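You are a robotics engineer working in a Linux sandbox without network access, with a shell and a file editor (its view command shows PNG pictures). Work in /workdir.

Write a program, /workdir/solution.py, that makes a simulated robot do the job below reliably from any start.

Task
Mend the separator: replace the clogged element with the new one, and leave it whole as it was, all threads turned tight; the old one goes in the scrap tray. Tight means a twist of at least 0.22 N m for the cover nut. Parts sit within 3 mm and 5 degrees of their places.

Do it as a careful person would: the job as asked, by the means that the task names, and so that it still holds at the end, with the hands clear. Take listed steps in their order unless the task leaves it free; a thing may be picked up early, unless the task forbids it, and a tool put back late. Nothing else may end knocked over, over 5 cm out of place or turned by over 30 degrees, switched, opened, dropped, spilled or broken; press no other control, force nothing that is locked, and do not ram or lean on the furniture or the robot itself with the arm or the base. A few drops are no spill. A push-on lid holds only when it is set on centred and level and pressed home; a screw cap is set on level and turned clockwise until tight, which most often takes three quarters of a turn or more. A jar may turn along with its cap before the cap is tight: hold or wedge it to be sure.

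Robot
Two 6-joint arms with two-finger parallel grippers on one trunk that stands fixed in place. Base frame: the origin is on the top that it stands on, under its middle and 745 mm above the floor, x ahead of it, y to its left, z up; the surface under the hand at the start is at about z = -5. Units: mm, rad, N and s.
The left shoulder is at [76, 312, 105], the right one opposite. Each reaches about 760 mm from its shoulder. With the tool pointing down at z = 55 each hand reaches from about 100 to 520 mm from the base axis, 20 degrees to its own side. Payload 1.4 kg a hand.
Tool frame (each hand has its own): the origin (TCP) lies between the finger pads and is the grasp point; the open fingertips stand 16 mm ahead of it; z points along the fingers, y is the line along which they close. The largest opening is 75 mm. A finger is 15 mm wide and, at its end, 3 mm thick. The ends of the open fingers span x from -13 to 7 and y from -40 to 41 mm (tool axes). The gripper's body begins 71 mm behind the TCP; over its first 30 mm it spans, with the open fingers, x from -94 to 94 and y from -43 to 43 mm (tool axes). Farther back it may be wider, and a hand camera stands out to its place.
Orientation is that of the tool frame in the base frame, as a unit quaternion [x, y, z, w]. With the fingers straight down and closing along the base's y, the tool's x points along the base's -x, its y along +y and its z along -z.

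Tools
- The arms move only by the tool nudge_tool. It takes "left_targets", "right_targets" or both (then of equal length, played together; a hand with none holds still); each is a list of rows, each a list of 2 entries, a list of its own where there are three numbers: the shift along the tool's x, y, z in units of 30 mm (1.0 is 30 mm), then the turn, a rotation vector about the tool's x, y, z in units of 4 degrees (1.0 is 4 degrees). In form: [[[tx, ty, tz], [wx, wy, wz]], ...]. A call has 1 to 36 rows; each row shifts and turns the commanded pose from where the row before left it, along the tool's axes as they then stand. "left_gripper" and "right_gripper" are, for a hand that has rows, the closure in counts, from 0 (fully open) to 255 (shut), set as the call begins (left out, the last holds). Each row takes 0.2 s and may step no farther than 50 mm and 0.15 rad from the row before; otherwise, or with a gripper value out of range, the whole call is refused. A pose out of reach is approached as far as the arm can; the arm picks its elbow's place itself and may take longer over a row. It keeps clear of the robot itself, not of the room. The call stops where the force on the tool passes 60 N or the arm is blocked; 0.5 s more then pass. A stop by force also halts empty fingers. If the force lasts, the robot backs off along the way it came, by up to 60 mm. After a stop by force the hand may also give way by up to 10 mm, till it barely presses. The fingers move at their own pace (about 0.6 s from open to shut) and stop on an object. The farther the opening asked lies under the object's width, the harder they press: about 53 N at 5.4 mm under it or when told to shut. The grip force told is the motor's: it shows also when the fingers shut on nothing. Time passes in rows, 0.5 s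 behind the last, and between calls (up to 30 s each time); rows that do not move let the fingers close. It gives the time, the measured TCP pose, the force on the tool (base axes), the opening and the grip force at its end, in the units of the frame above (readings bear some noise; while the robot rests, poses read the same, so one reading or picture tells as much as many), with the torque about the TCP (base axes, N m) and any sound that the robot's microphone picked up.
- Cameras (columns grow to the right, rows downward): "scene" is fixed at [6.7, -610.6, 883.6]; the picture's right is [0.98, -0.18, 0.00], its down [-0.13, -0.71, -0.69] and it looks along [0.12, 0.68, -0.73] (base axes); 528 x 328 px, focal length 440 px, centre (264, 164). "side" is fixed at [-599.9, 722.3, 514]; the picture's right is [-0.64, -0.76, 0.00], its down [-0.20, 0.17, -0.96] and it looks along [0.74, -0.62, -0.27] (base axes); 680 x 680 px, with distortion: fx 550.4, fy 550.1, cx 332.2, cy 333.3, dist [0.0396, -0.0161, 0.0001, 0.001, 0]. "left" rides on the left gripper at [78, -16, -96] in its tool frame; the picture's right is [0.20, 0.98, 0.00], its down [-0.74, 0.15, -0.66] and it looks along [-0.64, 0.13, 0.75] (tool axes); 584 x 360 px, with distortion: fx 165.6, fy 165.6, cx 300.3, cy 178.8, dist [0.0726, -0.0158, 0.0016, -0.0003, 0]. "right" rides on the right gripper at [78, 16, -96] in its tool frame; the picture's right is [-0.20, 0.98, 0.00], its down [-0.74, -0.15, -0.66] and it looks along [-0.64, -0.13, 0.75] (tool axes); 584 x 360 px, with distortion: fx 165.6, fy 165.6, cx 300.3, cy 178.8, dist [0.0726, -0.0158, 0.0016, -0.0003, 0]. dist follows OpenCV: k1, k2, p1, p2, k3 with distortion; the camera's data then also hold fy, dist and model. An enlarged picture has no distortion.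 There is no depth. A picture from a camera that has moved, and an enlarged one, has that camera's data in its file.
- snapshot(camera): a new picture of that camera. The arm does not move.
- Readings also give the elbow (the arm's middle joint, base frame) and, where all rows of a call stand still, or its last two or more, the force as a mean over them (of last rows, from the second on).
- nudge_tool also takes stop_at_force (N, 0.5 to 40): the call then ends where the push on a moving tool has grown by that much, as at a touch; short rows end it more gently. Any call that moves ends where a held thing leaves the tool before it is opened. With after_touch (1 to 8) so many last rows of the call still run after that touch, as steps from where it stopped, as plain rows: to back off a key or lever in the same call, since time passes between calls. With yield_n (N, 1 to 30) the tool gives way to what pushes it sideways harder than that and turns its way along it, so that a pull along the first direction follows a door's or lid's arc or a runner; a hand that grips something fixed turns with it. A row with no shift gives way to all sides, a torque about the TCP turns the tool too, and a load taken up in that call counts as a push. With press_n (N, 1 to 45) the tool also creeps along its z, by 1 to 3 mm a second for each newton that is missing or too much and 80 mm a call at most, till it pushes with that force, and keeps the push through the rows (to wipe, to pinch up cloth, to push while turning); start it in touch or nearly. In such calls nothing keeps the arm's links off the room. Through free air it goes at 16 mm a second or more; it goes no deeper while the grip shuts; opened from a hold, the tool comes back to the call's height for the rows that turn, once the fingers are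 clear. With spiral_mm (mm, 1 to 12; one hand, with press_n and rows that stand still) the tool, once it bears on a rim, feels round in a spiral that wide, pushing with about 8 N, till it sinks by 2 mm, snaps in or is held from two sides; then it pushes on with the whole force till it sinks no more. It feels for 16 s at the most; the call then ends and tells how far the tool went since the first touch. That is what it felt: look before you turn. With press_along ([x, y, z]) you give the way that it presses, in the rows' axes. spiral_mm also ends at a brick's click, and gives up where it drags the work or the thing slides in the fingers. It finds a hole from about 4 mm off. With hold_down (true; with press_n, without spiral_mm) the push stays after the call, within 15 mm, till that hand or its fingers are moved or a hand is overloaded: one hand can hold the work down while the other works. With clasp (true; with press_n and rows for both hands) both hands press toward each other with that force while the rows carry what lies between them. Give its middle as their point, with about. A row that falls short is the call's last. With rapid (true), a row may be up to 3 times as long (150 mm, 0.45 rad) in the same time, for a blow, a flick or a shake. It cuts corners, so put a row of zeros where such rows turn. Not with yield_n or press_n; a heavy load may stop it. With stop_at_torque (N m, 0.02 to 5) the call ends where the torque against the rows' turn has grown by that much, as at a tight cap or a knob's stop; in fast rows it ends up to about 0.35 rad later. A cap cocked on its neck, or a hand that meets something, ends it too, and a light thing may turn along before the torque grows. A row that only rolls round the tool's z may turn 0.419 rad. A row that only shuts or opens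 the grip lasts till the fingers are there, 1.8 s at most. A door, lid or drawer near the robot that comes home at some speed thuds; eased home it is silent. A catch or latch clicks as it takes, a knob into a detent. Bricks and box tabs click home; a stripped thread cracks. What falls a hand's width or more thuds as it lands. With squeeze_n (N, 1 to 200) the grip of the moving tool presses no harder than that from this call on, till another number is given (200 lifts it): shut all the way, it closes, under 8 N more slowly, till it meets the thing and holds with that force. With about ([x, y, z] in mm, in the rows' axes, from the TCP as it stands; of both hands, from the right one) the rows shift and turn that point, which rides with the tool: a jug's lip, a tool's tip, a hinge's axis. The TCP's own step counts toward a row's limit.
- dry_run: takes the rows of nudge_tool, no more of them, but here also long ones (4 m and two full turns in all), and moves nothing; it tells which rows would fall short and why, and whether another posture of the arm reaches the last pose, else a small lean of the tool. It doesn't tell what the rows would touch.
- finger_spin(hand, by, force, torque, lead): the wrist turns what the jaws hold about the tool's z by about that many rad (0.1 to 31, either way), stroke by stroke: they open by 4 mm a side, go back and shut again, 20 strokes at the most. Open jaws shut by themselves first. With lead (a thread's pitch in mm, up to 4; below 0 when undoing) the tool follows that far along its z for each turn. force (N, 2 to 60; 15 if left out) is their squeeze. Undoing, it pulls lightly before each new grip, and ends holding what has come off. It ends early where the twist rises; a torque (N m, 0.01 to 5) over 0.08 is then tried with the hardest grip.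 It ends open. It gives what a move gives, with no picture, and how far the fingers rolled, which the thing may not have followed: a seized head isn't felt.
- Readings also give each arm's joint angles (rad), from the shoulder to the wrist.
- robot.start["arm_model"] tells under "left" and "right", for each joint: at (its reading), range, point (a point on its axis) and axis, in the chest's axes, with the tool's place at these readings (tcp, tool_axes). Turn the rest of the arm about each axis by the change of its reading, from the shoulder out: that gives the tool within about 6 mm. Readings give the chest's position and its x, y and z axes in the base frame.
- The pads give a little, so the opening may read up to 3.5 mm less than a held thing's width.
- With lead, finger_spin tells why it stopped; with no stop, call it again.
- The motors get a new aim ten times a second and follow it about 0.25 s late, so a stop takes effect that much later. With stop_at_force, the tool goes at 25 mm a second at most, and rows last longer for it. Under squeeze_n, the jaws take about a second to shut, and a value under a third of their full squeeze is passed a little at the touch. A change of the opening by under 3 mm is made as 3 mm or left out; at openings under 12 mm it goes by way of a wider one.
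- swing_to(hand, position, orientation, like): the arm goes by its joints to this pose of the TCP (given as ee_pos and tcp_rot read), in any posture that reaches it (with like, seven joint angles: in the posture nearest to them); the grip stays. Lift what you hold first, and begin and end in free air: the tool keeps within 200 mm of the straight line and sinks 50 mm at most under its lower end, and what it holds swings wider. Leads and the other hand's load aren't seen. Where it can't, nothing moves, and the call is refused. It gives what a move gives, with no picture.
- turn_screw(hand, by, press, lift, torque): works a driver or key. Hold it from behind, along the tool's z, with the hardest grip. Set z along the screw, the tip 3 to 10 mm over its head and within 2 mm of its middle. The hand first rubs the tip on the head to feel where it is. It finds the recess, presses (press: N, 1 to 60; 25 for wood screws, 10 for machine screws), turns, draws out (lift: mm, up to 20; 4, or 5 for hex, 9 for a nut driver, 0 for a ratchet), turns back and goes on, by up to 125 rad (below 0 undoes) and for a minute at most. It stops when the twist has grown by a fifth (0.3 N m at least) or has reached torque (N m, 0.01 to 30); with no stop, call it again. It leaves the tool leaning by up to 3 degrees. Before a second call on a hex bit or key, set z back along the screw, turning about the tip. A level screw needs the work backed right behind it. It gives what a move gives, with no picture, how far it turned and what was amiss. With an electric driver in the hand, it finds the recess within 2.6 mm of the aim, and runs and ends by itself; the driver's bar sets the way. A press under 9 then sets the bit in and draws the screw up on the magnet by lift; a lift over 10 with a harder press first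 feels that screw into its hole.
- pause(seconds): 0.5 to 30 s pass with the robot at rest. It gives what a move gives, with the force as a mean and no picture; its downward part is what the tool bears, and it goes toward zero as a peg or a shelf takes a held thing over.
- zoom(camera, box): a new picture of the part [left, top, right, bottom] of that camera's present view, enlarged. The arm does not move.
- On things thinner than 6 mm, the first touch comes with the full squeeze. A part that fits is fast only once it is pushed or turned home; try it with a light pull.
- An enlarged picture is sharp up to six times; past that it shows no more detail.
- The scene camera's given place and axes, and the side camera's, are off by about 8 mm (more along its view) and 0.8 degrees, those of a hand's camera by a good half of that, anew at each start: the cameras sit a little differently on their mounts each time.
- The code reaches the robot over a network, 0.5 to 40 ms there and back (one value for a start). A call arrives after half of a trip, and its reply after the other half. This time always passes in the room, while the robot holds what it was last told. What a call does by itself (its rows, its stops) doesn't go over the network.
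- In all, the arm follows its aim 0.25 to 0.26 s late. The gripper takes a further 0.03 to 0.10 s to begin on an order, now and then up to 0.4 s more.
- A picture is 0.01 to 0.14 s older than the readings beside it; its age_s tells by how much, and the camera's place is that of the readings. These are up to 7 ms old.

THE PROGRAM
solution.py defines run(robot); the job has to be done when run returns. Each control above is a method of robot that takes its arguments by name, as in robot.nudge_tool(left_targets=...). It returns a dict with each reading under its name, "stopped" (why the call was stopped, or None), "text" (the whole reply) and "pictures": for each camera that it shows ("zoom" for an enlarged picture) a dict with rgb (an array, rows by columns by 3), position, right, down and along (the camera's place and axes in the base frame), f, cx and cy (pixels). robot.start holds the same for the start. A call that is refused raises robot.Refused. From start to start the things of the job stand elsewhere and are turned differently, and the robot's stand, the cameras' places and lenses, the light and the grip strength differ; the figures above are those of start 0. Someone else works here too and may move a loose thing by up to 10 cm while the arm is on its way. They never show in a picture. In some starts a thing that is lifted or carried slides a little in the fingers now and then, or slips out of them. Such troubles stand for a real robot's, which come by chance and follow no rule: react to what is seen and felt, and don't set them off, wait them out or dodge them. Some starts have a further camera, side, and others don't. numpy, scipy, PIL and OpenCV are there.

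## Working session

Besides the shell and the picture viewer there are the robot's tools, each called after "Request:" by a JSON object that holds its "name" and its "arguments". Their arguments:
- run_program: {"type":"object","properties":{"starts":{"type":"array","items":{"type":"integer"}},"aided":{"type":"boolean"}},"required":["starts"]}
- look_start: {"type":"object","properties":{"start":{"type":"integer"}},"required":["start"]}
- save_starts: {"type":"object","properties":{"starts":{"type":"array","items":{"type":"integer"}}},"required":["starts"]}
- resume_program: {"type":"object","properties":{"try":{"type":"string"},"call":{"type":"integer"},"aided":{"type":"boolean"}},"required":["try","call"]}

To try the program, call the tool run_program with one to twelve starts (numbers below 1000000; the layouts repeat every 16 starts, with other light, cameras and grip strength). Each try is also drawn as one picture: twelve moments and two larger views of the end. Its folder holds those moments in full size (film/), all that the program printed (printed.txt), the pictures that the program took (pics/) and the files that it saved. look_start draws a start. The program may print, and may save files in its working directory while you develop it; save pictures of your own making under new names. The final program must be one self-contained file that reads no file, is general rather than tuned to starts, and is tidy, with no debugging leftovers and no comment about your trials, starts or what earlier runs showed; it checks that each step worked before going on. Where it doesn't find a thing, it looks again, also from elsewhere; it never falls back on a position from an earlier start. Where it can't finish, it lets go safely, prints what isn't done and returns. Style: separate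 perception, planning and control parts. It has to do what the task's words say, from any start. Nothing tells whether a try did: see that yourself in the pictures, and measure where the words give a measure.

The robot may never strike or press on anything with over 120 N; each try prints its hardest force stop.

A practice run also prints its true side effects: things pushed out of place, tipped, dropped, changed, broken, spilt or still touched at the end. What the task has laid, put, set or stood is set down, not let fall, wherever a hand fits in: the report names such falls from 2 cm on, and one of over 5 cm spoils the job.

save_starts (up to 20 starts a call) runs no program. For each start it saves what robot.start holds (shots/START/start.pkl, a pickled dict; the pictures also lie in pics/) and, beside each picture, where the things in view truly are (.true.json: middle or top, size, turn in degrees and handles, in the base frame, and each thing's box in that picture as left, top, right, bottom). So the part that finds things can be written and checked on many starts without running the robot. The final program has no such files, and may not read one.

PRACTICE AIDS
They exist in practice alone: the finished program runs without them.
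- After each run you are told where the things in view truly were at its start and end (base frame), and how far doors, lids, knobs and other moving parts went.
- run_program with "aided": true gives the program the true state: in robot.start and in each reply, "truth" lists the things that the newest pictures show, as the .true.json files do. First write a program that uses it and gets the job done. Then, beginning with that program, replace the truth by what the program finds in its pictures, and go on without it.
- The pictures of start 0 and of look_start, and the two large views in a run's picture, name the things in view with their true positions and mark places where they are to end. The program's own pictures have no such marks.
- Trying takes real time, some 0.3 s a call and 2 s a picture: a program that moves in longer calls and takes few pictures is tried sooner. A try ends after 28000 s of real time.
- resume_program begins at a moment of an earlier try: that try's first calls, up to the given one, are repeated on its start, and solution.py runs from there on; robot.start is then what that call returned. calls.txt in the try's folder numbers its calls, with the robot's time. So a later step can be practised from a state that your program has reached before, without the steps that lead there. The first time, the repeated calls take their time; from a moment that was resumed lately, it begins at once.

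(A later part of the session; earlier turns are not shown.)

```bash
cd /workdir && cat parts/80_handler.py
```

```text
# =============================================================================
# Control: taking, carrying and putting parts
# =============================================================================

# The heights at which a part has to enter something on its way down the stud, each with the play that it has there
GATES = {NEW: ((STUD_TIP, 3.0), (TUBE_TOP, 1.5)),
         COVER: ((ELEMENT_TOP, 4.0), (COVER_ON_STUD, 2.5)),
         NUT: ((STUD_TIP, 2.5),)}
# Where a part is tried at a gate, ahead and sideways of the hand, in multiples of the play
PECKS = ((-0.2, 0), (-1, 0), (1, 0), (-2, 0), (2, 0), (-0.5, 1), (-0.5, -1), (-3, 0), (3, 0))


@dataclass
class Handler:
    """Moves the parts, and checks by eye and by feel how each move went."""
    arm: Arm
    scene: Scene
    planner: Planner
    observer: Observer
    held: Shape = None
    grip: np.ndarray = None     # the held part's pose in the tool frame

    @property
    def place(self):
        return self.arm.tool @ self.grip

    @property
    def lean(self):
        return np.arctan2(-self.grip[0, 2], -self.grip[2, 2])

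    def is_holding(self):
        return self.held is not None and abs(self.arm.opening - GRIPS[self.held].width) < 6

    def space(self):
        if not self.held:
            return self.planner.space(self.arm.opening)
        points = np.vstack(self.held.hulls + [prism(self.held.radius / 2, 0, 0)[:12], np.zeros(3)])
        return self.planner.space(self.arm.opening, apply(self.grip, points))

    def go(self, tool):
        self.arm.travel(self.space(), self.arm.kinematics.true.inverse(tool))

    def back_off(self):
        start = self.arm.target
        self.arm.glide(raised(start, self.space().way_out(start)), 12, 25, corrected=False)

    def tool_for(self, place):
        """The nearest tool pose that has the held part at `place`."""
        return aligning(self.arm.target @ self.grip, place) @ self.arm.target

    def grasp(self, shape, squeeze):
        self.arm.shut(squeeze)
        if abs(self.arm.opening - GRIPS[shape].width) > 3.5:
            raise Trouble(f"the fingers missed the {shape.name}")

    def take(self, shape, tool):
        """Takes a part with the tool pose planned for it, and lifts it free."""
        arm, site = self.arm, self.planner.site(shape, self.scene.places[shape])
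        arm.open(site.grip.opening)
        self.go(raised(tool, site.standoff))
        arm.settle(arm.target, 2.0)
        for height, tolerance in ((10, 2.6), (0, 1.2)):
            arm.settle(raised(aligning(site.place, self.observer.check(shape)) @ tool, height), tolerance)
        self.grasp(shape, site.grip.squeeze)
        self.lift(shape, site.rise)

    def lift(self, shape, rise):
        arm, start = self.arm, self.arm.target
        self.held, self.grip = shape, inv(arm.tool) @ self.scene.places.pop(shape)
        arm.payload = GRIPS[shape].mass
        if not arm.glide(raised(start, 12), 5, 25) or not arm.glide(raised(start, rise), 12, 25):
            self.lower(start @ self.grip)
            self.let_go(self.place)
            raise Trouble(f"the {shape.name} does not come up")
        self.regard()

    def regard(self):
        """Looks how the part sits in the fingers. Where the picture does not tell, what was known holds."""
        if not self.is_holding():
            raise Trouble(f"the {self.held.name} has slipped out")
        loose = adjoint(inv(self.grip)) @ np.diag([2, 1.5, 2, 0.01, 0.04, 0.01])
        slide, spin = np.r_[3 * self.place[2, :3], 0, 0, 0], np.r_[np.zeros(5), self.held.symmetry / 4]
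        with contextlib.suppress(Trouble):
            seen = self.observer.sight(self.held, self.place, np.column_stack([loose, slide, spin]), by_stud=True)
            self.grip = inv(self.arm.tool) @ seen
        return self.place

    def carry(self, goal):
        """Brings the held part over its goal."""
        arm, site, space = self.arm, self.planner.site(self.held, goal), self.space()
        for _, tool in site.tools(self.lean):
            q = arm.kinematics.true.inverse(aligning(tool @ self.grip, raised(goal, site.rise)) @ tool)
            if space.clearance(q) > 1 and arm.may_reach(tool):
                arm.travel(space, q)
                return self.regard()
        raise Trouble(f"no way to put the {self.held.name} there")

    def lower(self, goal, guided=False):
        """Lowers the held part till it bears on something, and returns whether that is near the goal."""
        arm, tool, friction = self.arm, self.tool_for(goal), 5 if guided else 0
        if arm.target[2, 3] < tool[2, 3] + 5 or arm.glide(raised(tool, 5), 9, 7 + friction, not guided):
            arm.glide(raised(tool, -14), 2.5, 4 + friction, not guided)
        return (arm.tool - tool)[2, 3] < 8 or (self.regard() - goal)[2, 3] < 8

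    def release(self, place):
        self.scene.places[self.held], opening = place, GRIPS[self.held].opening
        self.held = None
        self.arm.relax()
        self.arm.open(opening)

    def let_go(self, goal):
        """Leaves the part, which rests about as at `goal`, and lifts the hand off it."""
        shape, place = self.held, aligning(self.place, pose(self.place[:3, 3], goal[:3, :3])) @ self.place
        self.release(place)
        self.arm.line(raised(self.arm.target, self.planner.site(shape, place).standoff))

    def put(self, goal):
        shape = self.held
        self.carry(goal)
        if not self.lower(goal):
            raise Trouble(f"something is in the way of the {shape.name}")
        self.let_go(goal)
        self.observer.check(shape)

    def centre(self, goal):
        for _ in range(3):
            self.arm.settle(self.tool_for(goal), 0.9, self.grip[:3, 3])
            place = self.regard()
            if length((place - goal)[:2, 3]) < 1.3 and tilt_of(place) < 0.03:
                break

    def centre_foot(self):
        """Swings the cover about its neck, which the stud holds, till its foot is over the bowl."""
        for _ in range(3):
            foot, neck = apply(self.place, [0 * UP, COVER.height * UP])
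            if self.scene.off_axis(foot) < 1.5:
                break
            turn = rot(np.cross(UP, foot - self.scene.on_stud(0)) / COVER.height)
            self.arm.line(pose(neck - turn @ neck, turn) @ self.arm.tool)
            self.regard()

    def wiggle(self):
        """Keeps up the push while the hand circles and sways a little, so that the part finds its way in."""
        start, shares = self.arm.target, np.linspace(0, 1, 20)
        sways = around(5 * np.pi * shares) * np.sqrt(np.abs(np.sin(np.pi * shares)))[:, None]
        self.arm.follow([pose(start[:3, 3] + 2 * sway, rot(0.035 * sway) @ start[:3, :3]) for sway in sways])

    def sinks(self, place, depth):
        self.arm.glide(self.tool_for(raised(place, -depth - 4)), 3, 5)
        return self.place[2, 3] < place[2, 3] - depth

    def enter(self, gate, play, depth):
        """Lowers the held part past a gate, trying round about if it catches."""
        across = rot(heading_of(self.arm.target) * UP)[:, :2]
        for peck in PECKS:
            place = pose(self.scene.on_stud(gate) + play * across @ peck)
            self.centre(raised(place, 7))
            if self.sinks(place, depth):
                return
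            self.wiggle()
            if self.sinks(place, depth):
                return
            self.arm.glide(self.tool_for(raised(place, 7)), 6, 25)
        raise Trouble(f"the {self.held.name} does not go on")

    def mount(self):
        """Puts the held part onto the stud."""
        shape, scene = self.held, self.scene
        goal = scene.home(shape)
        self.carry(goal)
        for gate, play in GATES[shape]:
            self.arm.glide(self.tool_for(pose(scene.on_stud(gate + 7))), 10, 9)
            if self.place[2, 3] > scene.table + gate + 22:
                raise Trouble(f"the {shape.name} catches on the stud")
            self.enter(gate, play, min(5, (gate - shape.perches[0]) / 2))
            self.regard()
        if shape is COVER:
            self.centre_foot()
        if not self.lower(pose(np.r_[(self.arm.target @ self.grip)[:2, 3], goal[2, 3]]), guided=True):
            raise Trouble(f"the {shape.name} does not go home")
        self.wiggle()
        self.let_go(goal)
        self.observer.check_seat(shape)

    def free_hand(self):
        """After a setback: sets down what is still held, and takes the open hand up and away."""
        if self.is_holding():
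            self.back_off()
            self.put(self.planner.refuge(self.held, self.lean))
        elif self.held:
            fall = self.place[2, 3] - self.scene.table - (self.held.perches[0] if self.scene.at_stud(self.place) else 0)
            self.release(raised(self.place, -fall))
        self.arm.open(FULL_OPENING)
        self.back_off()

    def stand_aside(self):
        self.free_hand()
        self.arm.travel(self.planner.space(), sided(self.arm.hand, ASIDE))

    def abandon(self):
        """Sets what is still held on whatever is below it, and takes the hand away."""
        if self.is_holding():
            self.lower(raised(self.place, self.scene.table - self.place[2, 3]))
            self.release(self.place)
        self.free_hand()
```

```bash
cd /workdir && cat parts/62_sites.py parts/64_planner.py parts/50_scene.py
```

```text
# =============================================================================
# Planning: where to look from, how to grip and where to put things
# =============================================================================

def viewpoints(space, targets, spare, distances, elevations, count):
    """Joint angles, clearance and camera place of postures from which the hand camera sees the targets."""
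    kinematics, found = space.kinematics, []
    for _ in range(150 * count):
        elevation = RANDOM.uniform(*elevations)
        sight = np.cos(elevation) * around(RANDOM.uniform(-np.pi, np.pi)) - np.sin(elevation) * UP
        eye = targets.mean(axis=0) - RANDOM.uniform(*distances) * sight
        past_fingers = unit([RANDOM.uniform(-0.9, 0.9), RANDOM.uniform(-0.65, -0.1), 1.0])
        axes = rot(RANDOM.uniform(-np.pi, np.pi) * sight) @ rot(np.pi * unit(past_fingers + sight))
        q = kinematics.true.inverse(pose(eye, axes) @ inv(kinematics.mount))
        room = space.clearance(q)
        if room > 25 and space.joint_room(q) > 0.1 and space.sees(q, targets, spare):
            found.append((q, room, eye))
            if len(found) == count:
                break
    return found


def spread_out(candidates, target, count):
    """Of the viewpoints, a few that look from directions far apart, in the order of the arm's swing."""
    sights, chosen = np.array([unit(eye - target) for _, _, eye in candidates]), [0]
    while len(chosen) < min(count, len(candidates)):
        chosen.append((sights @ sights[chosen].T).max(axis=1).argmin())
    return sorted((candidates[i][0] for i in chosen), key=lambda q: q[0]) if candidates else []


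@dataclass
class Grip:
    """How a round part is taken: across its axis. Leans are angles between tool and axis, in degrees."""
    height: float               # where on the part's axis
    depth: float                # how far ahead of the TCP
    width: float
    opening: float
    squeeze: float
    mass: float
    usual: tuple                # the least, the liked and the greatest usual lean
    possible: tuple             # the least and the greatest lean at which the hand clears the part
    shoulder: float = 0.0       # how much higher it is taken at the least lean, for the fingers to clear its shoulder

    def tool(self, place, heading, lean):
        """The tool's pose for a part at `place`; heading and lean (rad) are reckoned in the part's frame."""
        height = self.height + np.interp(np.degrees(lean) - self.possible[0], (0, 24), (self.shoulder, 0))
        return place @ tool_pose(height * UP, heading, lean) @ pose((-1, 0, -self.depth))

    def choices(self):
        """The leans (rad) to choose from, each with its drawback, the least drawback first."""
        least, liked, greatest = self.usual
        leans = np.arange(self.possible[0], self.possible[1] + 1, 8)
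        drawbacks = 0.4 * np.minimum(abs(leans - liked), 60) + 40 * ((leans < least) | (leans > greatest))
        return [(np.radians(leans[i]), drawbacks[i]) for i in np.argsort(drawbacks)]


ELEMENT_GRIP = Grip(height=58, depth=5, width=57, opening=75, squeeze=20, mass=0.08,
                    usual=(10, 34, 66), possible=(-110, 106))
COVER_GRIP = Grip(height=106, depth=10, width=35, opening=60, squeeze=50, mass=0.18,
                  usual=(24, 56, 72), possible=(-72, 88), shoulder=6)
NUT_GRIP = Grip(height=16.5, depth=5, width=38, opening=58, squeeze=25, mass=0.03,
                usual=(8, 40, 40), possible=(-176, 176))
GRIPS = {OLD: ELEMENT_GRIP, NEW: ELEMENT_GRIP, COVER: COVER_GRIP, NUT: NUT_GRIP}


@dataclass
class Site:
    """A pose where a part is taken or put."""
    space: FreeSpace
    grip: Grip
    place: np.ndarray
    standoff: float             # how far the empty hand rises to be clear of the part
    rise: float                 # how far the part rises to be free
    whim: float = 0.0           # the chance part of the merits
    known: dict = field(default_factory=dict)

    BEST = 47.0

    def merit(self, tool):
        space, room, joint_room = self.space, 35.0, 0.2
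        for height in (0, self.rise, self.rise / 2):
            q = space.kinematics.true.inverse(raised(tool, height))
            if space.clearance(q) < 1:
                return -np.inf
            room, joint_room = min(room, space.clearance(q, table=False)), min(joint_room, space.joint_room(q) - 0.03)
        return room + 60 * joint_room - 6 * (abs(q[4]) + abs(q[5])) - 15 * abs(tool[2, 1]) - self.whim * RANDOM.random()

    def tools(self, lean):
        """Merit and pose of the tool for all headings that work, the best first."""
        if lean not in self.known:
            headings = bearing(self.place[2]) + np.arange(40) * np.pi / 20
            tools = [self.grip.tool(self.place, heading, lean) for heading in headings]
            rated = [(self.merit(tool), tool) for tool in tools]
            self.known[lean] = sorted((item for item in rated if np.isfinite(item[0])), key=lambda item: -item[0])
        return self.known[lean]


def plan_transfer(source, goal, allowed=lambda tool: True):
    """Merit and tool pose for the best way to take a part at one site so that it can be put at the other."""
    best = -np.inf, None
    for lean, drawback in source.grip.choices():
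        if 2 * Site.BEST - drawback > best[0] and source.tools(lean) and goal.tools(lean):
            ends = [next((item for item in site.tools(lean) if allowed(item[1])), (-np.inf, None))
                    for site in (source, goal)]
            best = max(best, (ends[0][0] + ends[1][0] - drawback, ends[0][1]), key=lambda item: item[0])
    return best


def plan_strokes(space, place):
    """The lean, and the first and last heading, of the widest swing that the hand can give the nut."""
    grip, best = NUT_GRIP, (0.4, None)
    headings = bearing(place - arm_base(space.hand)) + np.radians(np.arange(-78, 79, 3))

    def is_free(tool):
        postures = [space.kinematics.true.inverse(raised(tool, height)) for height in (0, 40)]
        return all(space.clearance(q) > 18 and space.joint_room(q) > 0.06 for q in postures)

    for lean, drawback in grip.choices()[:5]:
        rated = [(is_free(grip.tool(pose(place), heading, lean)), heading) for heading in headings]
        for free, group in itertools.groupby(rated, key=lambda item: item[0]):
            arc = [heading for _, heading in group]
            merit = arc[-1] - arc[0] - 0.03 * drawback
            if free and merit > best[0]:
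                best = merit, (lean, arc[0], arc[-1])
    if best[1] is None:
        raise Trouble("no room to turn the nut")
    return best[1]


def free_spots(space, radius, known_table, reserved, near, whim):
    """Merit and place of free spots, the best first. The table is known to reach the points `known_table`."""
    edges = ConvexHull(known_table[:, :2]).equations
    low, high = known_table.min(axis=0), known_table.max(axis=0)
    spots = box(np.arange(low[0], high[0], 15), np.arange(low[1], high[1], 15), (space.obstacles.table,))
    reach = length((spots - arm_base(space.hand))[:, :2])
    inside = -(spots[:, :2] @ edges[:, :2].T + edges[:, 2]).max(axis=1) - radius
    gaps = [bodies.distance(spots + z * UP) for bodies in (space.obstacles, reserved) for z in (5, 60, 120)]
    free = np.min(gaps, axis=0) - radius
    merits = np.minimum(free, 60) + 0.3 * np.minimum(inside, 60) - 0.05 * length(spots - near) - 0.1 * abs(reach - 370)
    merits -= 2 * whim * RANDOM.random(len(spots))
    merits[(inside < 0) | (free < 12) | (reach < 170) | (reach > 570)] = -np.inf
    while np.isfinite(merits.max()):
        spot = spots[merits.argmax()]
        yield merits.max(), spot
        merits[length(spots - spot) < 40] = -np.inf


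# =============================================================================
# Planning: the moves of the parts and their order
# =============================================================================

@dataclass
class Route:
    tool: np.ndarray            # the tool pose with which a part is taken
    end: np.ndarray             # where it is brought


class Planner:
    """Decides how, and where to, one arm moves the parts."""

    def __init__(self, kinematics, idle, scene, known_table):
        self.kinematics, self.idle, self.scene, self.known_table = kinematics, idle, scene, known_table
        self.whim = 0.0         # raised after a setback, so that the next plan is another one

    @property
    def fixtures(self):
        return robot_hulls(self.kinematics.stand, self.idle)

    def space(self, opening=FULL_OPENING, load=(), without=(), floor=0.0):
        obstacles = Obstacles(self.scene.table + floor, self.fixtures + self.scene.hulls(without))
        return FreeSpace(self.kinematics, obstacles, opening, load)

    def site(self, shape, place):
        scene, grip = self.scene, GRIPS[shape]
        standoff = shape.radius + 28 if tilt_of(place) > 0.4 else shape.height - grip.height + 40
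        without, rise = [shape], standoff
        if scene.at_stud(place):
            without, rise = without + scene.stack(), max(scene.table + STUD_TIP + 22 - place[2, 3], 35)
        return Site(self.space(grip.opening, without=without), grip, place, standoff, rise, self.whim)

    def reserved(self, shape):
        """The room that the hand will need for the other parts."""
        scene, stud = self.scene, pose(self.scene.on_stud(SEAT))
        moves = [(OLD, stud, stud), (OLD, scene.home(OLD), stud)]
        loose = [part for part in (NEW, COVER, NUT) if part is not shape and part not in scene.stack()]
        moves += [(part, scene.places[part], scene.home(part)) for part in loose]
        tools = [plan_transfer(self.site(part, place), self.site(part, goal))[1] for part, place, goal in moves]
        zones = [apply(tool, box((-90, 100), (-45, 45), (-125, -75))) for tool in tools if tool is not None]
        return Obstacles(scene.table, zones + self.fixtures)

    def spots(self, shape, radius, count):
        """Merit and place of the best spots on the table for a part."""
        scene = self.scene
        table = np.vstack(scene.hulls() + [self.known_table])
        space = self.space(without=[shape])
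        spots = free_spots(space, radius, table, self.reserved(shape), scene.on_stud(0), self.whim)
        return list(itertools.islice(spots, count))

    def parking(self, shape):
        """Where to stand a part that is taken off the separator."""
        source = self.site(shape, self.scene.places[shape])
        spots = self.spots(shape, shape.radius, 8)
        if not spots:
            raise Trouble(f"no free spot for the {shape.name}")
        return pose(max(spots, key=lambda item: item[0] + plan_transfer(source, self.site(shape, pose(item[1])))[0])[1])

    def stops(self, shape):
        """Where a part may be set down for a new grip: standing poses first, then lying ones."""
        spots, directions = self.spots(shape, shape.size, 4), np.arange(12) * np.pi / 6
        lying = [shape.resting(spot, 90, direction) for _, spot in spots for direction in directions]
        return [pose(spot) for _, spot in self.spots(shape, shape.radius, 8)] + lying

    def route(self, shape, goal, allowed):
        """A route for a part to the goal, or else to a stop on the way; None if there is neither."""
        tool = plan_transfer(self.site(shape, self.scene.places[shape]), self.site(shape, goal), allowed)[1]
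        return self.relay(shape, goal, allowed, self) if tool is None else Route(tool, goal)

    def relay(self, shape, goal, allowed, onward):
        """A route to a stop from which the planner `onward` can bring a part to the goal; None if there is none."""
        source, target, ways = self.site(shape, self.scene.places[shape]), onward.site(shape, goal), []
        for place in self.stops(shape) + ([] if onward is self else onward.stops(shape)):
            stop = self.site(shape, place)
            merit = plan_transfer(source, stop)[0] - 0.04 * apart(source.place, place)[0]
            if np.isfinite(merit):
                merit += plan_transfer(stop if onward is self else onward.site(shape, place), target)[0]
            ways.append((merit, stop))
        for merit, stop in sorted(ways, key=lambda item: -item[0]):
            tool = plan_transfer(source, stop, allowed)[1] if np.isfinite(merit) else None
            if tool is not None:
                return Route(tool, stop.place)
        return None

    def refuge(self, shape, lean):
        """Where to set down a part that is held at this lean."""
        for place in self.stops(shape):
            if self.site(shape, place).tools(lean):
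                return place
        raise Trouble(f"no place to set the {shape.name} down")


def next_step(scene):
    """What is to be done next, and with which part; None when the job is done."""
    stack, order = scene.stack()[1:], [NEW, COVER, NUT]
    while stack and stack[0] is order[0] and scene.is_home(stack[0]) and (stack[0], scene.thread) != (NUT, "jammed"):
        stack, order = stack[1:], order[1:]
    if stack and stack not in (order[:1], [OLD]):
        return "park", stack[-1]
    if not scene.is_home(OLD):
        return "bring home", OLD
    if order:
        return "bring home", order[0]
    return None if scene.thread == "tight" else ("tighten", NUT)


# =============================================================================
# Perception: the scene
# =============================================================================

class Scene:
    """How the things stand, as far as it is known."""

    def __init__(self):
        self.places = {}
        self.thread = "loose"       # or "tight", or "jammed"

    @property
    def table(self):
        return self.places[BASE][2, 3] if BASE in self.places else -5.0

    def on_stud(self, height):
        return self.places[BASE][:3, 3] + height * UP

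    def height(self, shape):
        return self.places[shape][2, 3] - self.table

    def off_axis(self, point):
        return length((point - self.on_stud(0))[:2])

    def at_stud(self, place):
        return self.off_axis(place[:3, 3]) < 45

    def stack(self):
        """The things that make up the separator just now, from the bottom up."""
        return [shape for shape in (BASE, OLD, NEW, COVER, NUT)
                if shape in self.places and self.at_stud(self.places[shape])]

    def home(self, shape):
        """Where a part is to be put in the end."""
        return pose(apply(self.places[TRAY], TRAY_FLOOR * UP) if shape is OLD else self.on_stud(shape.perches[0]))

    def is_home(self, shape):
        if shape not in self.places:
            return False
        place = self.places[shape]
        if shape is OLD:
            return (np.abs(apply(inv(self.places[TRAY]), OLD.middle(place))) < [70, 50, 55]).all()
        above_seat = self.height(shape) - shape.perches[0]
        return self.off_axis(place[:3, 3]) < 6 and -15 < above_seat < 2.5 and tilt_of(place) < 0.09

    def note(self, shape, place):
        """Notes where a thing was seen.

        An element looks alike at both ends; when it topples, its foot stays nearest to where it stood.
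        A part on its seat stands more exactly than it can be measured.
        """
        last = self.places[shape]
        if shape in (NEW, OLD) and is_lying(place) and not is_lying(last):
            if place[:2, 2] @ (shape.middle(place) - last[:3, 3])[:2] < 0:
                place = swivel(shape.middle(place), np.pi) @ place
        self.places[shape] = place
        if shape in (NEW, COVER) and self.is_home(shape):
            self.places[shape] = self.home(shape)

    def separator(self, without=None):
        """The separator as it stands, as one shape."""
        whole = replace(BASE, colour="")
        for shape in self.stack()[1:]:
            if shape is not without:
                whole = joined(whole, shape, inv(self.places[BASE]) @ self.places[shape])
        return whole

    def hulls(self, without=()):
        return [apply(place, hull) for shape, place in self.places.items() if shape not in without
                for hull in shape.hulls]

    def others(self, shape):
        return [(other, place) for other, place in self.places.items() if other is not shape and other.cores]

    def register(self, view, shape, guess, doubt):
        """Corrects where a picture was taken from by the separator in it, without the part that is near `guess`."""
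        base = self.places[BASE]
        sighting = fit(self.separator(shape), base, [view], doubt_of(doubt, doubt), [(shape, guess)])
        if sighting.score > 0.15 + 0.03 * apart(base, sighting.place)[0] / doubt:
            view.shift(base @ inv(sighting.place))

    def candidates(self, shape, centre, radius, views):
        """For each way in which a thing can rest, its likeliest pose within `radius` of `centre`; the best first."""
        others, spot, sightings = self.others(shape), np.r_[centre[:2], self.table], []
        for tilt in shape.rests:
            place = search(shape, shape.resting(spot, tilt), radius, views, others)
            sightings.append(fit(shape, place, views, level_doubt(shape, place, 3, 3), others))
        if self.off_axis(centre) < radius + 20:
            for height in shape.perches:
                sightings.append(fit(shape, pose(self.on_stud(height)), views, doubt_of(2, 3, 0.03, 0.5), others))
        return [sighting.place for sighting in sorted(sightings, key=lambda sighting: -sighting.merit)]

    def recognise(self, shape, guess, views):
        """A thing's pose from close pictures of the place `guess`, or None if they do not show it."""
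        if self.at_stud(guess):
            for view in views:
                self.register(view, shape, guess, 2.5)
        best, doubt = (0.0, None), doubt_of(1.5, 1.5, 0.01, 0.01)
        for place in self.candidates(shape, shape.middle(guess), 25, views)[:4]:
            sightings = [fit(shape, place, [view], doubt, self.others(shape)) for view in views]
            score, colour, merit = np.mean([(seen.score, seen.colour, seen.merit) for seen in sightings], axis=0)
            if score > 0.34 and min(seen.score for seen in sightings) > 0.22 and colour > 0.58 and merit > best[0]:
                best = merit, place
        return best[1]
```

```bash
cd /workdir && cat parts/70_arm.py parts/75_observer.py
```

```text
# =============================================================================
# Control: the arm and its camera
# =============================================================================

class Arm:
    """Moves one arm to true poses, making up for its calibration and for the friction and droop of its soft joints."""

    ROWS_PER_CALL = 36
    FRICTION = np.radians([0.1, 0.25, 0.3, 0.25, 0.2, 0.25])
    GIVE_PER_NM = 1 / np.array([80, 80, 80, 9, 9, 9])

    def __init__(self, robot, hand):
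        self.robot, self.hand, self.reply = robot, hand, robot.start
        self.kinematics = Kinematics(hand, robot.start)
        self.lens = robot.start["pictures"][hand]
        self.payload = 0.0
        self.take_up(self.reading)

    def take_up(self, aim):
        """Goes on from a commanded pose that the robot has set itself."""
        self.aim = aim
        self.wanted = self.led = self.kinematics.read.inverse(aim)
        self.droop, self.trend = np.zeros(6), np.zeros(6)

    @property
    def reading(self):
        return read_pose(self.reply, self.hand)

    @property
    def motors(self):
        return self.kinematics.read.inverse(self.reading)

    @property
    def tool(self):
        """Where the tool truly is."""
        return self.kinematics.true_pose(self.reading)

    @property
    def angles(self):
        return self.kinematics.true_angles(self.wanted)

    @property
    def target(self):
        """Where the tool is meant to be."""
        return self.kinematics.true.forward(self.angles)

    @property
    def opening(self):
        return self.reply[self.hand + "_gripper_width"]

    @property
    def twist(self):
        """The torque that resists a clockwise turn about the vertical."""
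        return self.reply[self.hand + "_ft_torque"][2]

    def rows(self, aims):
        moves = [six_of(inv(before) @ after) for before, after in zip([self.aim] + aims, aims)]
        rows = [[(move[:3] / 30).tolist(), (np.degrees(move[3:]) / 4).tolist()] for move in moves]
        return {self.hand + "_targets": rows}

    def send(self, aims, **options):
        """Plays commanded poses, one a row."""
        aims = [part for pair in zip([self.aim] + aims, aims) for part in steps_between(*pair, 45, 0.145)]
        for first in range(0, len(aims), self.ROWS_PER_CALL):
            batch = aims[first:first + self.ROWS_PER_CALL]
            self.command("nudge_tool", batch[-1], **self.rows(batch), **options)

    def command(self, control, aim, **arguments):
        try:
            self.reply = getattr(self.robot, control)(**arguments)
        except self.robot.Refused as refusal:
            self.wanted = self.motors
            raise Refusal(f"a move was refused: {refusal}")
        self.aim = aim
        if self.reply["stopped"]:
            self.take_up(self.reading)
            raise Stopped(self.reply["stopped"])

    def swing(self, aim, **options):
        """An absolute move through free air; after it the commanded pose is known exactly."""
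        orientation = Rotation.from_matrix(aim[:3, :3]).as_quat().tolist()
        self.command("swing_to", aim, hand=self.hand, position=aim[:3, 3].tolist(), orientation=orientation, **options)

    def resync(self):
        """Clears what relative moves and corrections have added to the commanded pose."""
        self.droop = np.zeros(6)
        with contextlib.suppress(Refusal):
            self.swing(self.aim_at(self.angles), like=self.reply[self.hand + "_joint angles"])

    def may_reach(self, tool):
        """Asks the robot whether it would let the tool take this pose."""
        aim = self.kinematics.read.forward(self.kinematics.motor_angles(self.kinematics.true.inverse(tool)))
        return "no clear posture" not in self.robot.dry_run(**self.rows([aim]))["text"]

    def open(self, opening):
        if abs(opening - self.opening) > 2:
            self.send([self.aim] * 2, **{self.hand + "_gripper": int(round(255 * (1 - opening / FULL_OPENING)))})

    def shut(self, squeeze):
        self.send([self.aim] * 5, squeeze_n=squeeze, **{self.hand + "_gripper": 255})

    def aim_at(self, q):
        """Makes `q` the next target, and returns the pose to command for it."""
        read = self.kinematics.read
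        self.wanted = self.kinematics.motor_angles(q)
        led = self.wanted + self.droop - self.GIVE_PER_NM * read.torques(q, [(5, self.payload, HOME_TCP[:3, 3])])
        self.trend, self.led = np.clip(self.trend + (led - self.led) / 0.004, -1, 1), led
        return read.forward(np.clip(led + self.FRICTION * self.trend, JOINT_LOW, JOINT_HIGH))

    def follow(self, tools, **options):
        postures = [self.kinematics.true.inverse(tool) for tool in tools]
        if any(q is None for q in postures):
            raise Trouble("a pose is out of reach")
        self.send([self.aim_at(q) for q in postures], **options)

    def line(self, goal):
        self.follow(steps_between(self.target, goal, 12, 0.08))

    def sweep(self, goal):
        """Goes straight in joint space, easing in and out."""
        start = self.angles
        for count in itertools.count(1):
            shares = np.arange(count + 1) / count
            shares -= 0.6 * np.sin(2 * np.pi * shares) / (2 * np.pi)
            tools = [self.kinematics.true.forward(start + t * (goal - start)) for t in shares]
            if (np.array([apart(a, b) for a, b in zip(tools, tools[1:])]) < [32, 0.125]).all():
                return self.follow(tools[1:])

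    def travel(self, space, goal):
        way = space.path(self.angles, goal)
        if np.abs(self.wanted - self.motors + self.droop).max() > 0.012:
            self.resync()
        for q in way:
            self.sweep(q)

    def learn_droop(self):
        self.droop = np.clip(self.droop + 0.5 * (self.wanted - self.motors), -0.1, 0.1)

    def glide(self, goal, step, lag, corrected=True):
        """Goes straight in short steps. Returns False where the tool is held back by more than `lag`."""
        way = unit((goal - self.target)[:3, 3])
        for tool in steps_between(self.target, goal, step, 0.05):
            if corrected:
                self.learn_droop()
            self.follow([tool])
            if (tool - self.tool)[:3, 3] @ way > lag:
                return False
        return True

    def settle(self, goal, tolerance, point=(0, 0, 0)):
        """Goes to a goal in free air and corrects the aim till `point` of the tool frame rests there."""
        self.line(goal)
        for _ in range(5):
            miss = length(apply(goal, point) - apply(self.tool, point))
            if miss < tolerance and apart(goal, self.tool)[1] < 0.012 * tolerance:
                break
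            self.learn_droop()
            self.follow([goal])

    def relax(self):
        """Stays where the tool is, neither pushing nor carrying."""
        self.payload, self.led, self.trend = 0.0, self.motors + self.droop, np.zeros(6)
        self.follow([self.tool])

    def look(self, points=None):
        """A picture enlarged on the given points, or a wide one."""
        size = np.array(self.lens["rgb"].shape[1::-1])
        low, high = np.zeros(2), size
        if points is not None:
            local = apply(inv(self.tool @ self.kinematics.mount), points)
            pixels = [self.lens["cx"], self.lens["cy"]] + self.lens["f"] * local[:, :2] / np.maximum(local[:, 2:], 10.0)
            low, high = np.clip([pixels.min(axis=0), pixels.max(axis=0)], 0, size)
            half = size / 2 * np.clip(((high - low + 8) / size).max(), 1 / 6, 1)
            middle = np.clip((low + high) / 2, half, size - half)
            low, high = middle - half, middle + half
        reply = self.robot.zoom(camera=self.hand, box=[int(round(v)) for v in (*low, *high)])
        return View(reply["pictures"]["zoom"], self.kinematics, self.opening)


# =============================================================================
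# Control: looking
# =============================================================================

# High postures of the right arm, from which its camera covers the table
SURVEY = np.array([
    (0.0, -0.1, -0.25, -0.12, 0.85, -1.5), (0.0, -0.5, -0.05, -0.45, 0.0, 0.0), (0.1, -0.5, 0.0, -0.12, -0.85, 1.5),
    (0.1, 0.3, -0.7, -0.12, -0.95, 1.3), (0.55, 0.2, -0.7, -0.4, -0.6, -0.6), (0.6, -0.15, -0.2, -0.12, -0.85, 1.5),
    (0.7, -0.8, 0.05, -0.15, 0.0, 0.0), (1.0, -0.5, 0.05, -0.12, -0.8, 1.7), (1.05, 0.25, -0.75, -0.12, -0.5, 1.2),
    (1.2, -0.3, -0.2, -0.3, 0.0, 0.0), (1.4, -0.6, 0.05, -0.4, 0.7, 0.6), (1.5, 0.3, -0.7, -0.12, 0.95, -1.3),
    (1.5, -0.45, 0.0, -0.12, 0.85, -1.5), (0.8, -0.1, -0.25, -0.12, 0.85, -1.7)])
TABLE_MIDDLE, TABLE_RADIUS = np.array([300.0, -50.0, 0.0]), 480.0
# Where the right arm seeks a lost part: postures, and the middle and radius of the area that they cover
SEARCHES = ((SURVEY, TABLE_MIDDLE, TABLE_RADIUS),
            (SURVEY[6::-1] - [0.95, 0, 0, 0, 0, 0], np.array([250.0, -520.0, 0.0]), 330.0))


@dataclass
class Observer:
    """Takes the hand camera where it has to look, and keeps the scene up to date."""
    arm: Arm
    scene: Scene
    planner: Planner

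    def survey(self):
        """Calibrates the arm and finds the things on the table."""
        arm, places, calibration = self.arm, self.scene.places, Calibration(self.arm.kinematics)
        views, about = calibration.views, pose(TABLE_MIDDLE + self.scene.table * UP)
        for postures in (SURVEY, SURVEY[::-1] - [0.2, 0, 0, 0, 0, 0]):
            for q in postures:
                arm.sweep(q)
                calibration.add(arm.look())
            calibration.solve()
            sightings = {shape: fit(shape, search(shape, about, TABLE_RADIUS, views), views, doubt_of(3, 5, 0, 0.03))
                         for shape in (BASE, NEW, TRAY, LEAFLET)}
            missing = [shape.name for shape, sighting in sightings.items() if sighting.score < 0.15]
            if not missing:
                break
        else:
            raise Trouble(f"the {missing[0]} is not to be found")
        places.update({shape: sighting.place for shape, sighting in sightings.items()})
        for shape, height in ((OLD, SEAT), (COVER, SEAT), (NUT, NUT_SEAT)):
            places[shape] = raised(places[BASE], height)
        self.measure_separator(calibration)
        for shape in (NEW, TRAY, LEAFLET):
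            places[shape][2, 3] = self.scene.table
            places[shape] = fit(shape, places[shape], views, doubt_of(4, 0, 0, 0.02)).place

    def measure_separator(self, calibration):
        """Finds how the nut sits, and sharpens the calibration where the work is done."""
        places, details = self.scene.places, self.close_looks(calibration)
        sighting = fit(NUT, raised(places[NUT], 1), list(details.values()), doubt_of(0, 2.5, 0, 0.6))
        nut = inv(places[BASE]) @ sighting.place
        base = self.level(calibration, details, joined(BASE, NUT, nut))
        places.update({BASE: base, OLD: raised(base, SEAT), COVER: raised(base, SEAT), NUT: base @ nut})

    def join_in(self):
        """Calibrates a second arm, and ties it to the scene by the separator."""
        arm, scene, calibration = self.arm, self.scene, Calibration(self.arm.kinematics)
        base = scene.places[BASE]
        for q in sided(arm.hand, SURVEY):
            arm.sweep(q)
            calibration.add(arm.look())
        calibration.solve()
        sighting = fit(scene.separator(), base, calibration.views, doubt_of(14, 6, 0, 0.025))
        if sighting.score < 0.15:
            raise Trouble(f"the {arm.hand} arm does not see the separator")
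        arm.kinematics.shift(base @ inv(sighting.place))
        arm.kinematics.shift(base @ inv(self.level(calibration, self.close_looks(calibration), BASE)))

    def close_looks(self, calibration):
        """Adds pictures from round the separator to the calibration. Returns their enlargements, by their index."""
        arm, scene, base = self.arm, self.scene, self.scene.places[BASE]
        middle, space, details = scene.on_stud(70), self.planner.space(), {}
        frame = np.vstack(scene.hulls(without=scene.places.keys() - scene.stack()))
        options = viewpoints(space, middle + np.outer([-60, 0, 70], UP), 90, (190, 300), (0.5, 1.1), 100)
        for _ in self.tour(spread_out([option for option in options if option[1] > 40], middle, 7)):
            calibration.add(arm.look())
            view = details[len(calibration.views) - 1] = arm.look(frame)
            view.shift(base @ inv(fit(BASE, base, [view], doubt_of(4, 4, 0.02, 0.02), scene.others(BASE)).place))
        if not details:
            raise Trouble("the arm cannot get near the separator")
        return details

    def level(self, calibration, details, separator):
        """Levels the arm's frame by the separator in the close pictures. Returns the separator's pose in it."""
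        places = self.scene.places
        elements = [(shape, places[shape]) for shape in (OLD, NEW)]
        for index, view in details.items():
            sighting = fit(separator, places[BASE], [view], doubt_of(2, 2, 0.015, 0.015), elements)
            calibration.add_sighting(index, view.camera, sighting)
        return calibration.solve(places[BASE])

    def tour(self, postures):
        """Halts at each of the postures that the arm can get to."""
        for q in postures:
            try:
                self.arm.travel(self.planner.space(self.arm.opening), q)
            except Trouble:
                continue
            yield q

    def look_round(self, centre, size, count):
        """Pictures of a place from different sides, with the arm higher than any loose part."""
        space, frame = self.planner.space(floor=90), prism(size, -min(size, 70), min(size, 70), centre)
        options = viewpoints(space, centre[None], size + 15, (0.5 * size + 150, 380), (0.55, 1.25), 50)
        return [self.arm.look(frame) for _ in self.tour(spread_out(options, centre, count))]

    def leads(self, shape):
        """Where a thing may be: at its last place, round about there, or anywhere on the table."""
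        last = self.scene.places[shape]
        yield last
        views = self.look_round(shape.middle(last), 140 + shape.size, 4)
        if views:
            yield from self.scene.candidates(shape, shape.middle(last), 140, views)[:2]
        hand = self.arm.hand
        for postures, middle, radius in SEARCHES:
            views = [self.arm.look() for _ in self.tour(sided(hand, postures))]
            if views:
                yield from self.scene.candidates(shape, middle * [1, -SIDE[hand], 1], radius, views)[:3]

    def locate(self, shape):
        """Looks for a thing and notes its place. Returns whether it was found."""
        for guess in self.leads(shape):
            views = self.look_round(shape.middle(guess), 20 + shape.size, 3)
            place = self.scene.recognise(shape, guess, views) if views else None
            if place is not None:
                self.scene.note(shape, place)
                return True
        return False

    def sight(self, shape, guess, doubt, by_stud):
        """Measures a thing that is before or between the fingers: against the hand, or else against the stud."""
        scene, middle = self.scene, shape.middle(guess)
        frame = apply(guess, np.vstack(shape.hulls))
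        frame += 15 * unit(frame - middle)
        if scene.at_stud(guess):
            low = np.clip(guess[2, 3] - scene.table - 60, SEAT, 110)
            frame = np.vstack([frame, prism(35, low, STUD_TIP + 5, scene.on_stud(0))])
        view = self.arm.look(frame).between_fingers()
        if by_stud and scene.at_stud(guess):
            scene.register(view, shape, guess, 1.2)
        for widening in (1, 3):
            sighting = fit(shape, guess, [view], widening * doubt, scene.others(shape))
            if sighting.is_sure:
                return sighting.place
        raise Trouble(f"the {shape.name} is not where it should be")

    def check(self, shape):
        """Measures a resting thing that is before the fingers, and notes its place."""
        guess = self.scene.places[shape]
        self.scene.places[shape] = self.sight(shape, guess, level_doubt(shape, guess, 2.2, 1.2), by_stud=False)
        return self.scene.places[shape]

    def check_seat(self, shape):
        """Makes sure that a part which was left on the stud sits right."""
        scene = self.scene
        guess = aligning(scene.places[shape], scene.home(shape)) @ scene.places[shape]
        doubt = adjoint(pose(GRIPS[shape].height * UP)) @ doubt_of(0.7, 3, 0.025, 0.2)
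        scene.note(shape, self.sight(shape, guess, doubt, by_stud=True))
        if not scene.is_home(shape):
            raise Trouble(f"the {shape.name} does not sit right")
```

```bash
cd /workdir && sed -n 1,40p parts/10_geometry.py; cat parts/60_plan.py; cat dev/st.py; ls runs | tail -15
```

```text
"""Replace the clogged element of the fuel separator.

One arm does the job. It first calibrates itself from its hand camera, finds
the parts by fitting their outlines to pictures, and then takes the separator
apart and builds it up again, looking at the result of every step.

Units: mm, rad, N. Poses are 4 x 4 matrices in the base frame.
"""
import contextlib
import itertools
from dataclasses import dataclass, field, replace

import cv2
import numpy as np
from scipy.spatial import ConvexHull
from scipy.spatial.transform import Rotation


class Trouble(Exception):
    """A step did not work out."""


class Refusal(Trouble):
    """The robot would not begin a move."""


class Stopped(Trouble):
    """The robot ended a move early."""


# =============================================================================
# Geometry
# =============================================================================

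UP = np.array([0.0, 0.0, 1.0])
RANDOM = np.random.default_rng(0)


def length(v):
    return np.linalg.norm(v, axis=-1)
# =============================================================================
# Planning: free space and paths
# =============================================================================

def arm_spheres(hand, opening, load=()):
    """Spheres that enclose an arm and the points `load` in its hand: link, centre at zero angles, radius."""
    spheres = [(1, 20, 0, z, 42) for z in (70, 120, 170, 220)] + [(2, 20, 0, 264, 50)]
    spheres += [(2, x, 0, 324, 38) for x in (60, 110, 160, 210)]
    spheres += [(3, 265, 0, 324, 42), (3, 265, 0, 285, 38), (3, 325, 0, 250, 42), (4, 265, 0, 250, 36)]
    tool = [(x, y, -67, 20) for x in (-10, -44, -78) for y in (-30, 0, 30)]
    tool += [(-44, 0, z, 36) for z in (-95, -130)] + [(-80, 0, -95, 18)]
    tool += [(x, -SIDE[hand] * y, z, r) for x, y, z, r in ((82, 16, -101, 26), (50, 11, -108, 14), (20, 6, -112, 14))]
    finger = ((2, 2, 11, 6), (0, 3, 0, 8), (-2, 5, -15, 10), (-3, 8, -30, 12), (-4, 11, -47, 14),
              (-14, 3, -5, 6), (-24, 6, -20, 9), (-33, 10, -38, 14), (-60, 12, -48, 15), (-84, 12, -50, 15))
    tool += [(x, side * (opening / 2 + y), z, r) for x, y, z, r in finger for side in (1, -1)]
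    tool = np.array(tool + [(*point, 1) for point in load], float)
    spheres = np.vstack([spheres, np.column_stack([np.full(len(tool), 5), apply(HOME_TCP, tool[:, :3]), tool[:, 3]])])
    return spheres[:, 0].astype(int), spheres[:, 1:4], spheres[:, 4]


def sphere_centres(chain, q, links, centres):
    frames = np.array(chain.frames(q))[links]
    return np.einsum("nij,nj->ni", frames[:, :3, :3], centres) + frames[:, :3, 3]


def robot_hulls(stand, idle):
    """The camera mast, the arms' foot plates and the arm that stands aside."""
    hulls = [prism(56, -20, 50), prism(46, 50, 105), np.vstack([prism(24, 95, 96), prism(24, 0, 1, (-190, 0, 570))])]
    hulls += [box((20, 100), 300 * side + np.array([-105, 105]), (-20, 26)) for side in SIDE.values()]
    hulls = [apply(stand, hull) for hull in hulls + [prism(55, -120, 50, arm_base(idle.hand))]]
    links, centres, radii = arm_spheres(idle.hand, FULL_OPENING)
    cube = box((-1, 1), (-1, 1), (-1, 1))
    corners = sphere_centres(idle.true, sided(idle.hand, ASIDE), links, centres)[:, None] + radii[:, None, None] * cube
    return hulls + [corners[chosen].reshape(-1, 3) for chosen in (links == 1, links == 2, links > 2)]


class Obstacles:
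    """Convex bodies on a level table."""

    def __init__(self, table, hulls):
        self.table = table
        faces = [np.unique(ConvexHull(hull).equations.round(4), axis=0) for hull in hulls]
        self.faces = np.vstack(faces)
        self.firsts = np.cumsum([0] + [len(f) for f in faces[:-1]])

    def distance(self, points):
        outside = np.maximum.reduceat(points @ self.faces[:, :3].T + self.faces[:, 3], self.firsts, axis=1)
        return outside.min(axis=1)


class FreeSpace:
    """Tells how well an arm, with its opening and load, keeps off obstacles, itself and its joints' ends."""

    def __init__(self, kinematics, obstacles, opening, load=()):
        self.kinematics, self.obstacles, self.hand = kinematics, obstacles, kinematics.hand
        self.links, self.centres, self.radii = arm_spheres(self.hand, opening, load)
        self.joint_reserve = 0.03

    def joint_room(self, q):
        """How far the joints are from their ends, and the wrist from the shoulder's axis."""
        motors = q - self.kinematics.offsets
        steps, pitches = np.diff(JOINT_POINTS[:5], axis=0), np.cumsum(np.r_[0, q[1:4]])
        reach = steps[:, 0] @ np.cos(pitches) + steps[:, 2] @ np.sin(pitches)
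        return min((motors - JOINT_LOW).min(), (JOINT_HIGH - motors).min(), motors[2] + 1.1, (reach - 40) / 170)

    def clearance(self, q, table=True):
        if q is None or self.joint_room(q) < self.joint_reserve:
            return -np.inf
        points = sphere_centres(self.kinematics.true, q, self.links, self.centres)
        room = self.obstacles.distance(points)
        if table:
            room = np.minimum(room, points[:, 2] - self.obstacles.table)
        hand, shoulder = self.links == 5, self.kinematics.true.base[:3, 3]
        own = np.vstack([points[self.links == 1], shoulder, shoulder - 55 * UP])
        room[hand] = np.minimum(room[hand], (length(points[hand, None] - own) - [46, 46, 46, 46, 62, 62]).min(axis=1))
        return (room - self.radii).min()

    def way_out(self, tool):
        """How far the tool has to rise to be clear of everything."""
        self.joint_reserve, rises = -0.02, np.arange(0, 200, 10)
        rooms = [self.clearance(self.kinematics.true.inverse(raised(tool, rise))) for rise in rises]
        return rises[np.minimum(rooms, 22).argmax()]

    def sees(self, q, targets, spare):
        """Whether the camera sees the points past the arm, and past all that is farther than `spare` from them."""
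        camera = self.kinematics.true.forward(q) @ self.kinematics.mount
        local, eye = apply(inv(camera), targets), camera[:3, 3]
        if (np.abs(local[:, :2]) > local[:, 2:] * [1.4, 0.92]).any():
            return False
        ends = targets + spare * unit(eye - targets)
        lines = np.vstack(np.linspace(eye + 50 * unit(ends - eye), ends, 20))
        own = sphere_centres(self.kinematics.true, q, self.links, self.centres)
        return self.obstacles.distance(lines).min() > 5 and (length(lines[:, None] - own) - self.radii).min() > 16

    def passes(self, a, b, margin):
        """Whether the straight way between two sets of joint angles keeps the margin."""
        span = np.abs(b - a) @ [550, 600, 480, 270, 200, 150]
        t = 0.0
        while t < 1:
            room = self.clearance(a + t * (b - a))
            if room < margin:
                return False
            t += (room - margin + 4) / max(span, 1e-6)
        return True

    def path(self, start, goal):
        """Joint angles to go through on the way to `goal`, with as wide a margin as can be had."""
        self.joint_reserve = min(self.joint_reserve, self.joint_room(start) - 0.001)
        ends = min(self.clearance(start), self.clearance(goal)) - 1.5
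        if self.clearance(goal) > 0 and np.isfinite(ends):
            for margin in sorted({min(ends, wanted) for wanted in (28, 18, 10)}, reverse=True):
                found = self.plain_way(start, goal, margin) or self.grow_trees(start, goal, margin)
                if found:
                    return self.shorten(found, margin)[1:]
        raise Trouble("no free way for the arm")

    def plain_way(self, start, goal, margin):
        """The straight way, or else the lowest one that goes up, across and down."""
        if self.passes(start, goal, margin):
            return [start, goal]
        chain = self.kinematics.true
        ends = [chain.forward(q) for q in (start, goal)]
        for level in max(tool[2, 3] for tool in ends) + np.arange(0, 150, 35):
            way = [start, *(chain.inverse(raised(tool, level - tool[2, 3])) for tool in ends), goal]
            if all(self.clearance(b) > margin and self.passes(a, b, margin) for a, b in zip(way, way[1:])):
                return way
        return None

    def grow_trees(self, start, goal, margin):
        trees = [[start]], [[goal]]
        for attempt in range(1500):
            tree, other = trees[attempt % 2], trees[1 - attempt % 2]
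            scatter = (0.15 + attempt / 1500) * RANDOM.normal(size=6) * [0.7, 1, 1, 0.7, 0.5, 0.5]
            sample = start + RANDOM.random() * (goal - start) + scatter
            branch = min(tree, key=lambda way: length(way[-1] - sample))
            sample = branch[-1] + (sample - branch[-1]) * min(1, 0.4 / length(sample - branch[-1]))
            if self.clearance(sample) > margin and self.passes(branch[-1], sample, margin):
                tree.append(branch + [sample])
                rest = min(other, key=lambda way: length(way[-1] - sample))
                if self.passes(sample, rest[-1], margin):
                    way = tree[-1] + rest[::-1]
                    return way if way[0] is start else way[::-1]
        return None

    def shorten(self, way, margin):
        short = [way[0]]
        while len(way) > 1:
            reach = next(i for i in range(len(way) - 1, 0, -1) if i == 1 or self.passes(way[0], way[i], margin))
            short, way = short + [way[reach]], way[reach:]
        return short


from lib import *
import mock
def load_job(path):
    n=int(path.split('start')[1].split('/')[0]); R=mock.Robot(n%16); c=R.job=Job(R); S=pickle.load(open('/workdir/runs/'+path+'.state','rb'))
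    for a,s in zip((c.arm,c.idle),S['arms']): a.kinematics.given_mount=s[1]; a.kinematics.set_errors(s[0]); a.__dict__.update(s[2])
    c.scene.places={SHAPES[k]:p for k,p in S['places'].items()}; c.planner.known_table=S['table']; return c
def describe(p,shape):
    m=shape.middle(p); d=m-arm_base('right'); return '%s r%d tilt%d ax%d'%(m.round(),length(d[:2]),np.degrees(tilt_of(p)),np.degrees(wrap(bearing(p[:3,2])-bearing(d))))
035_start402
035_start405
035_start407
035_start408
035_start409
036_start12
036_start13
036_start400
036_start401
036_start402
036_start404
036_start405
036_start406
036_start407
036_start408
```

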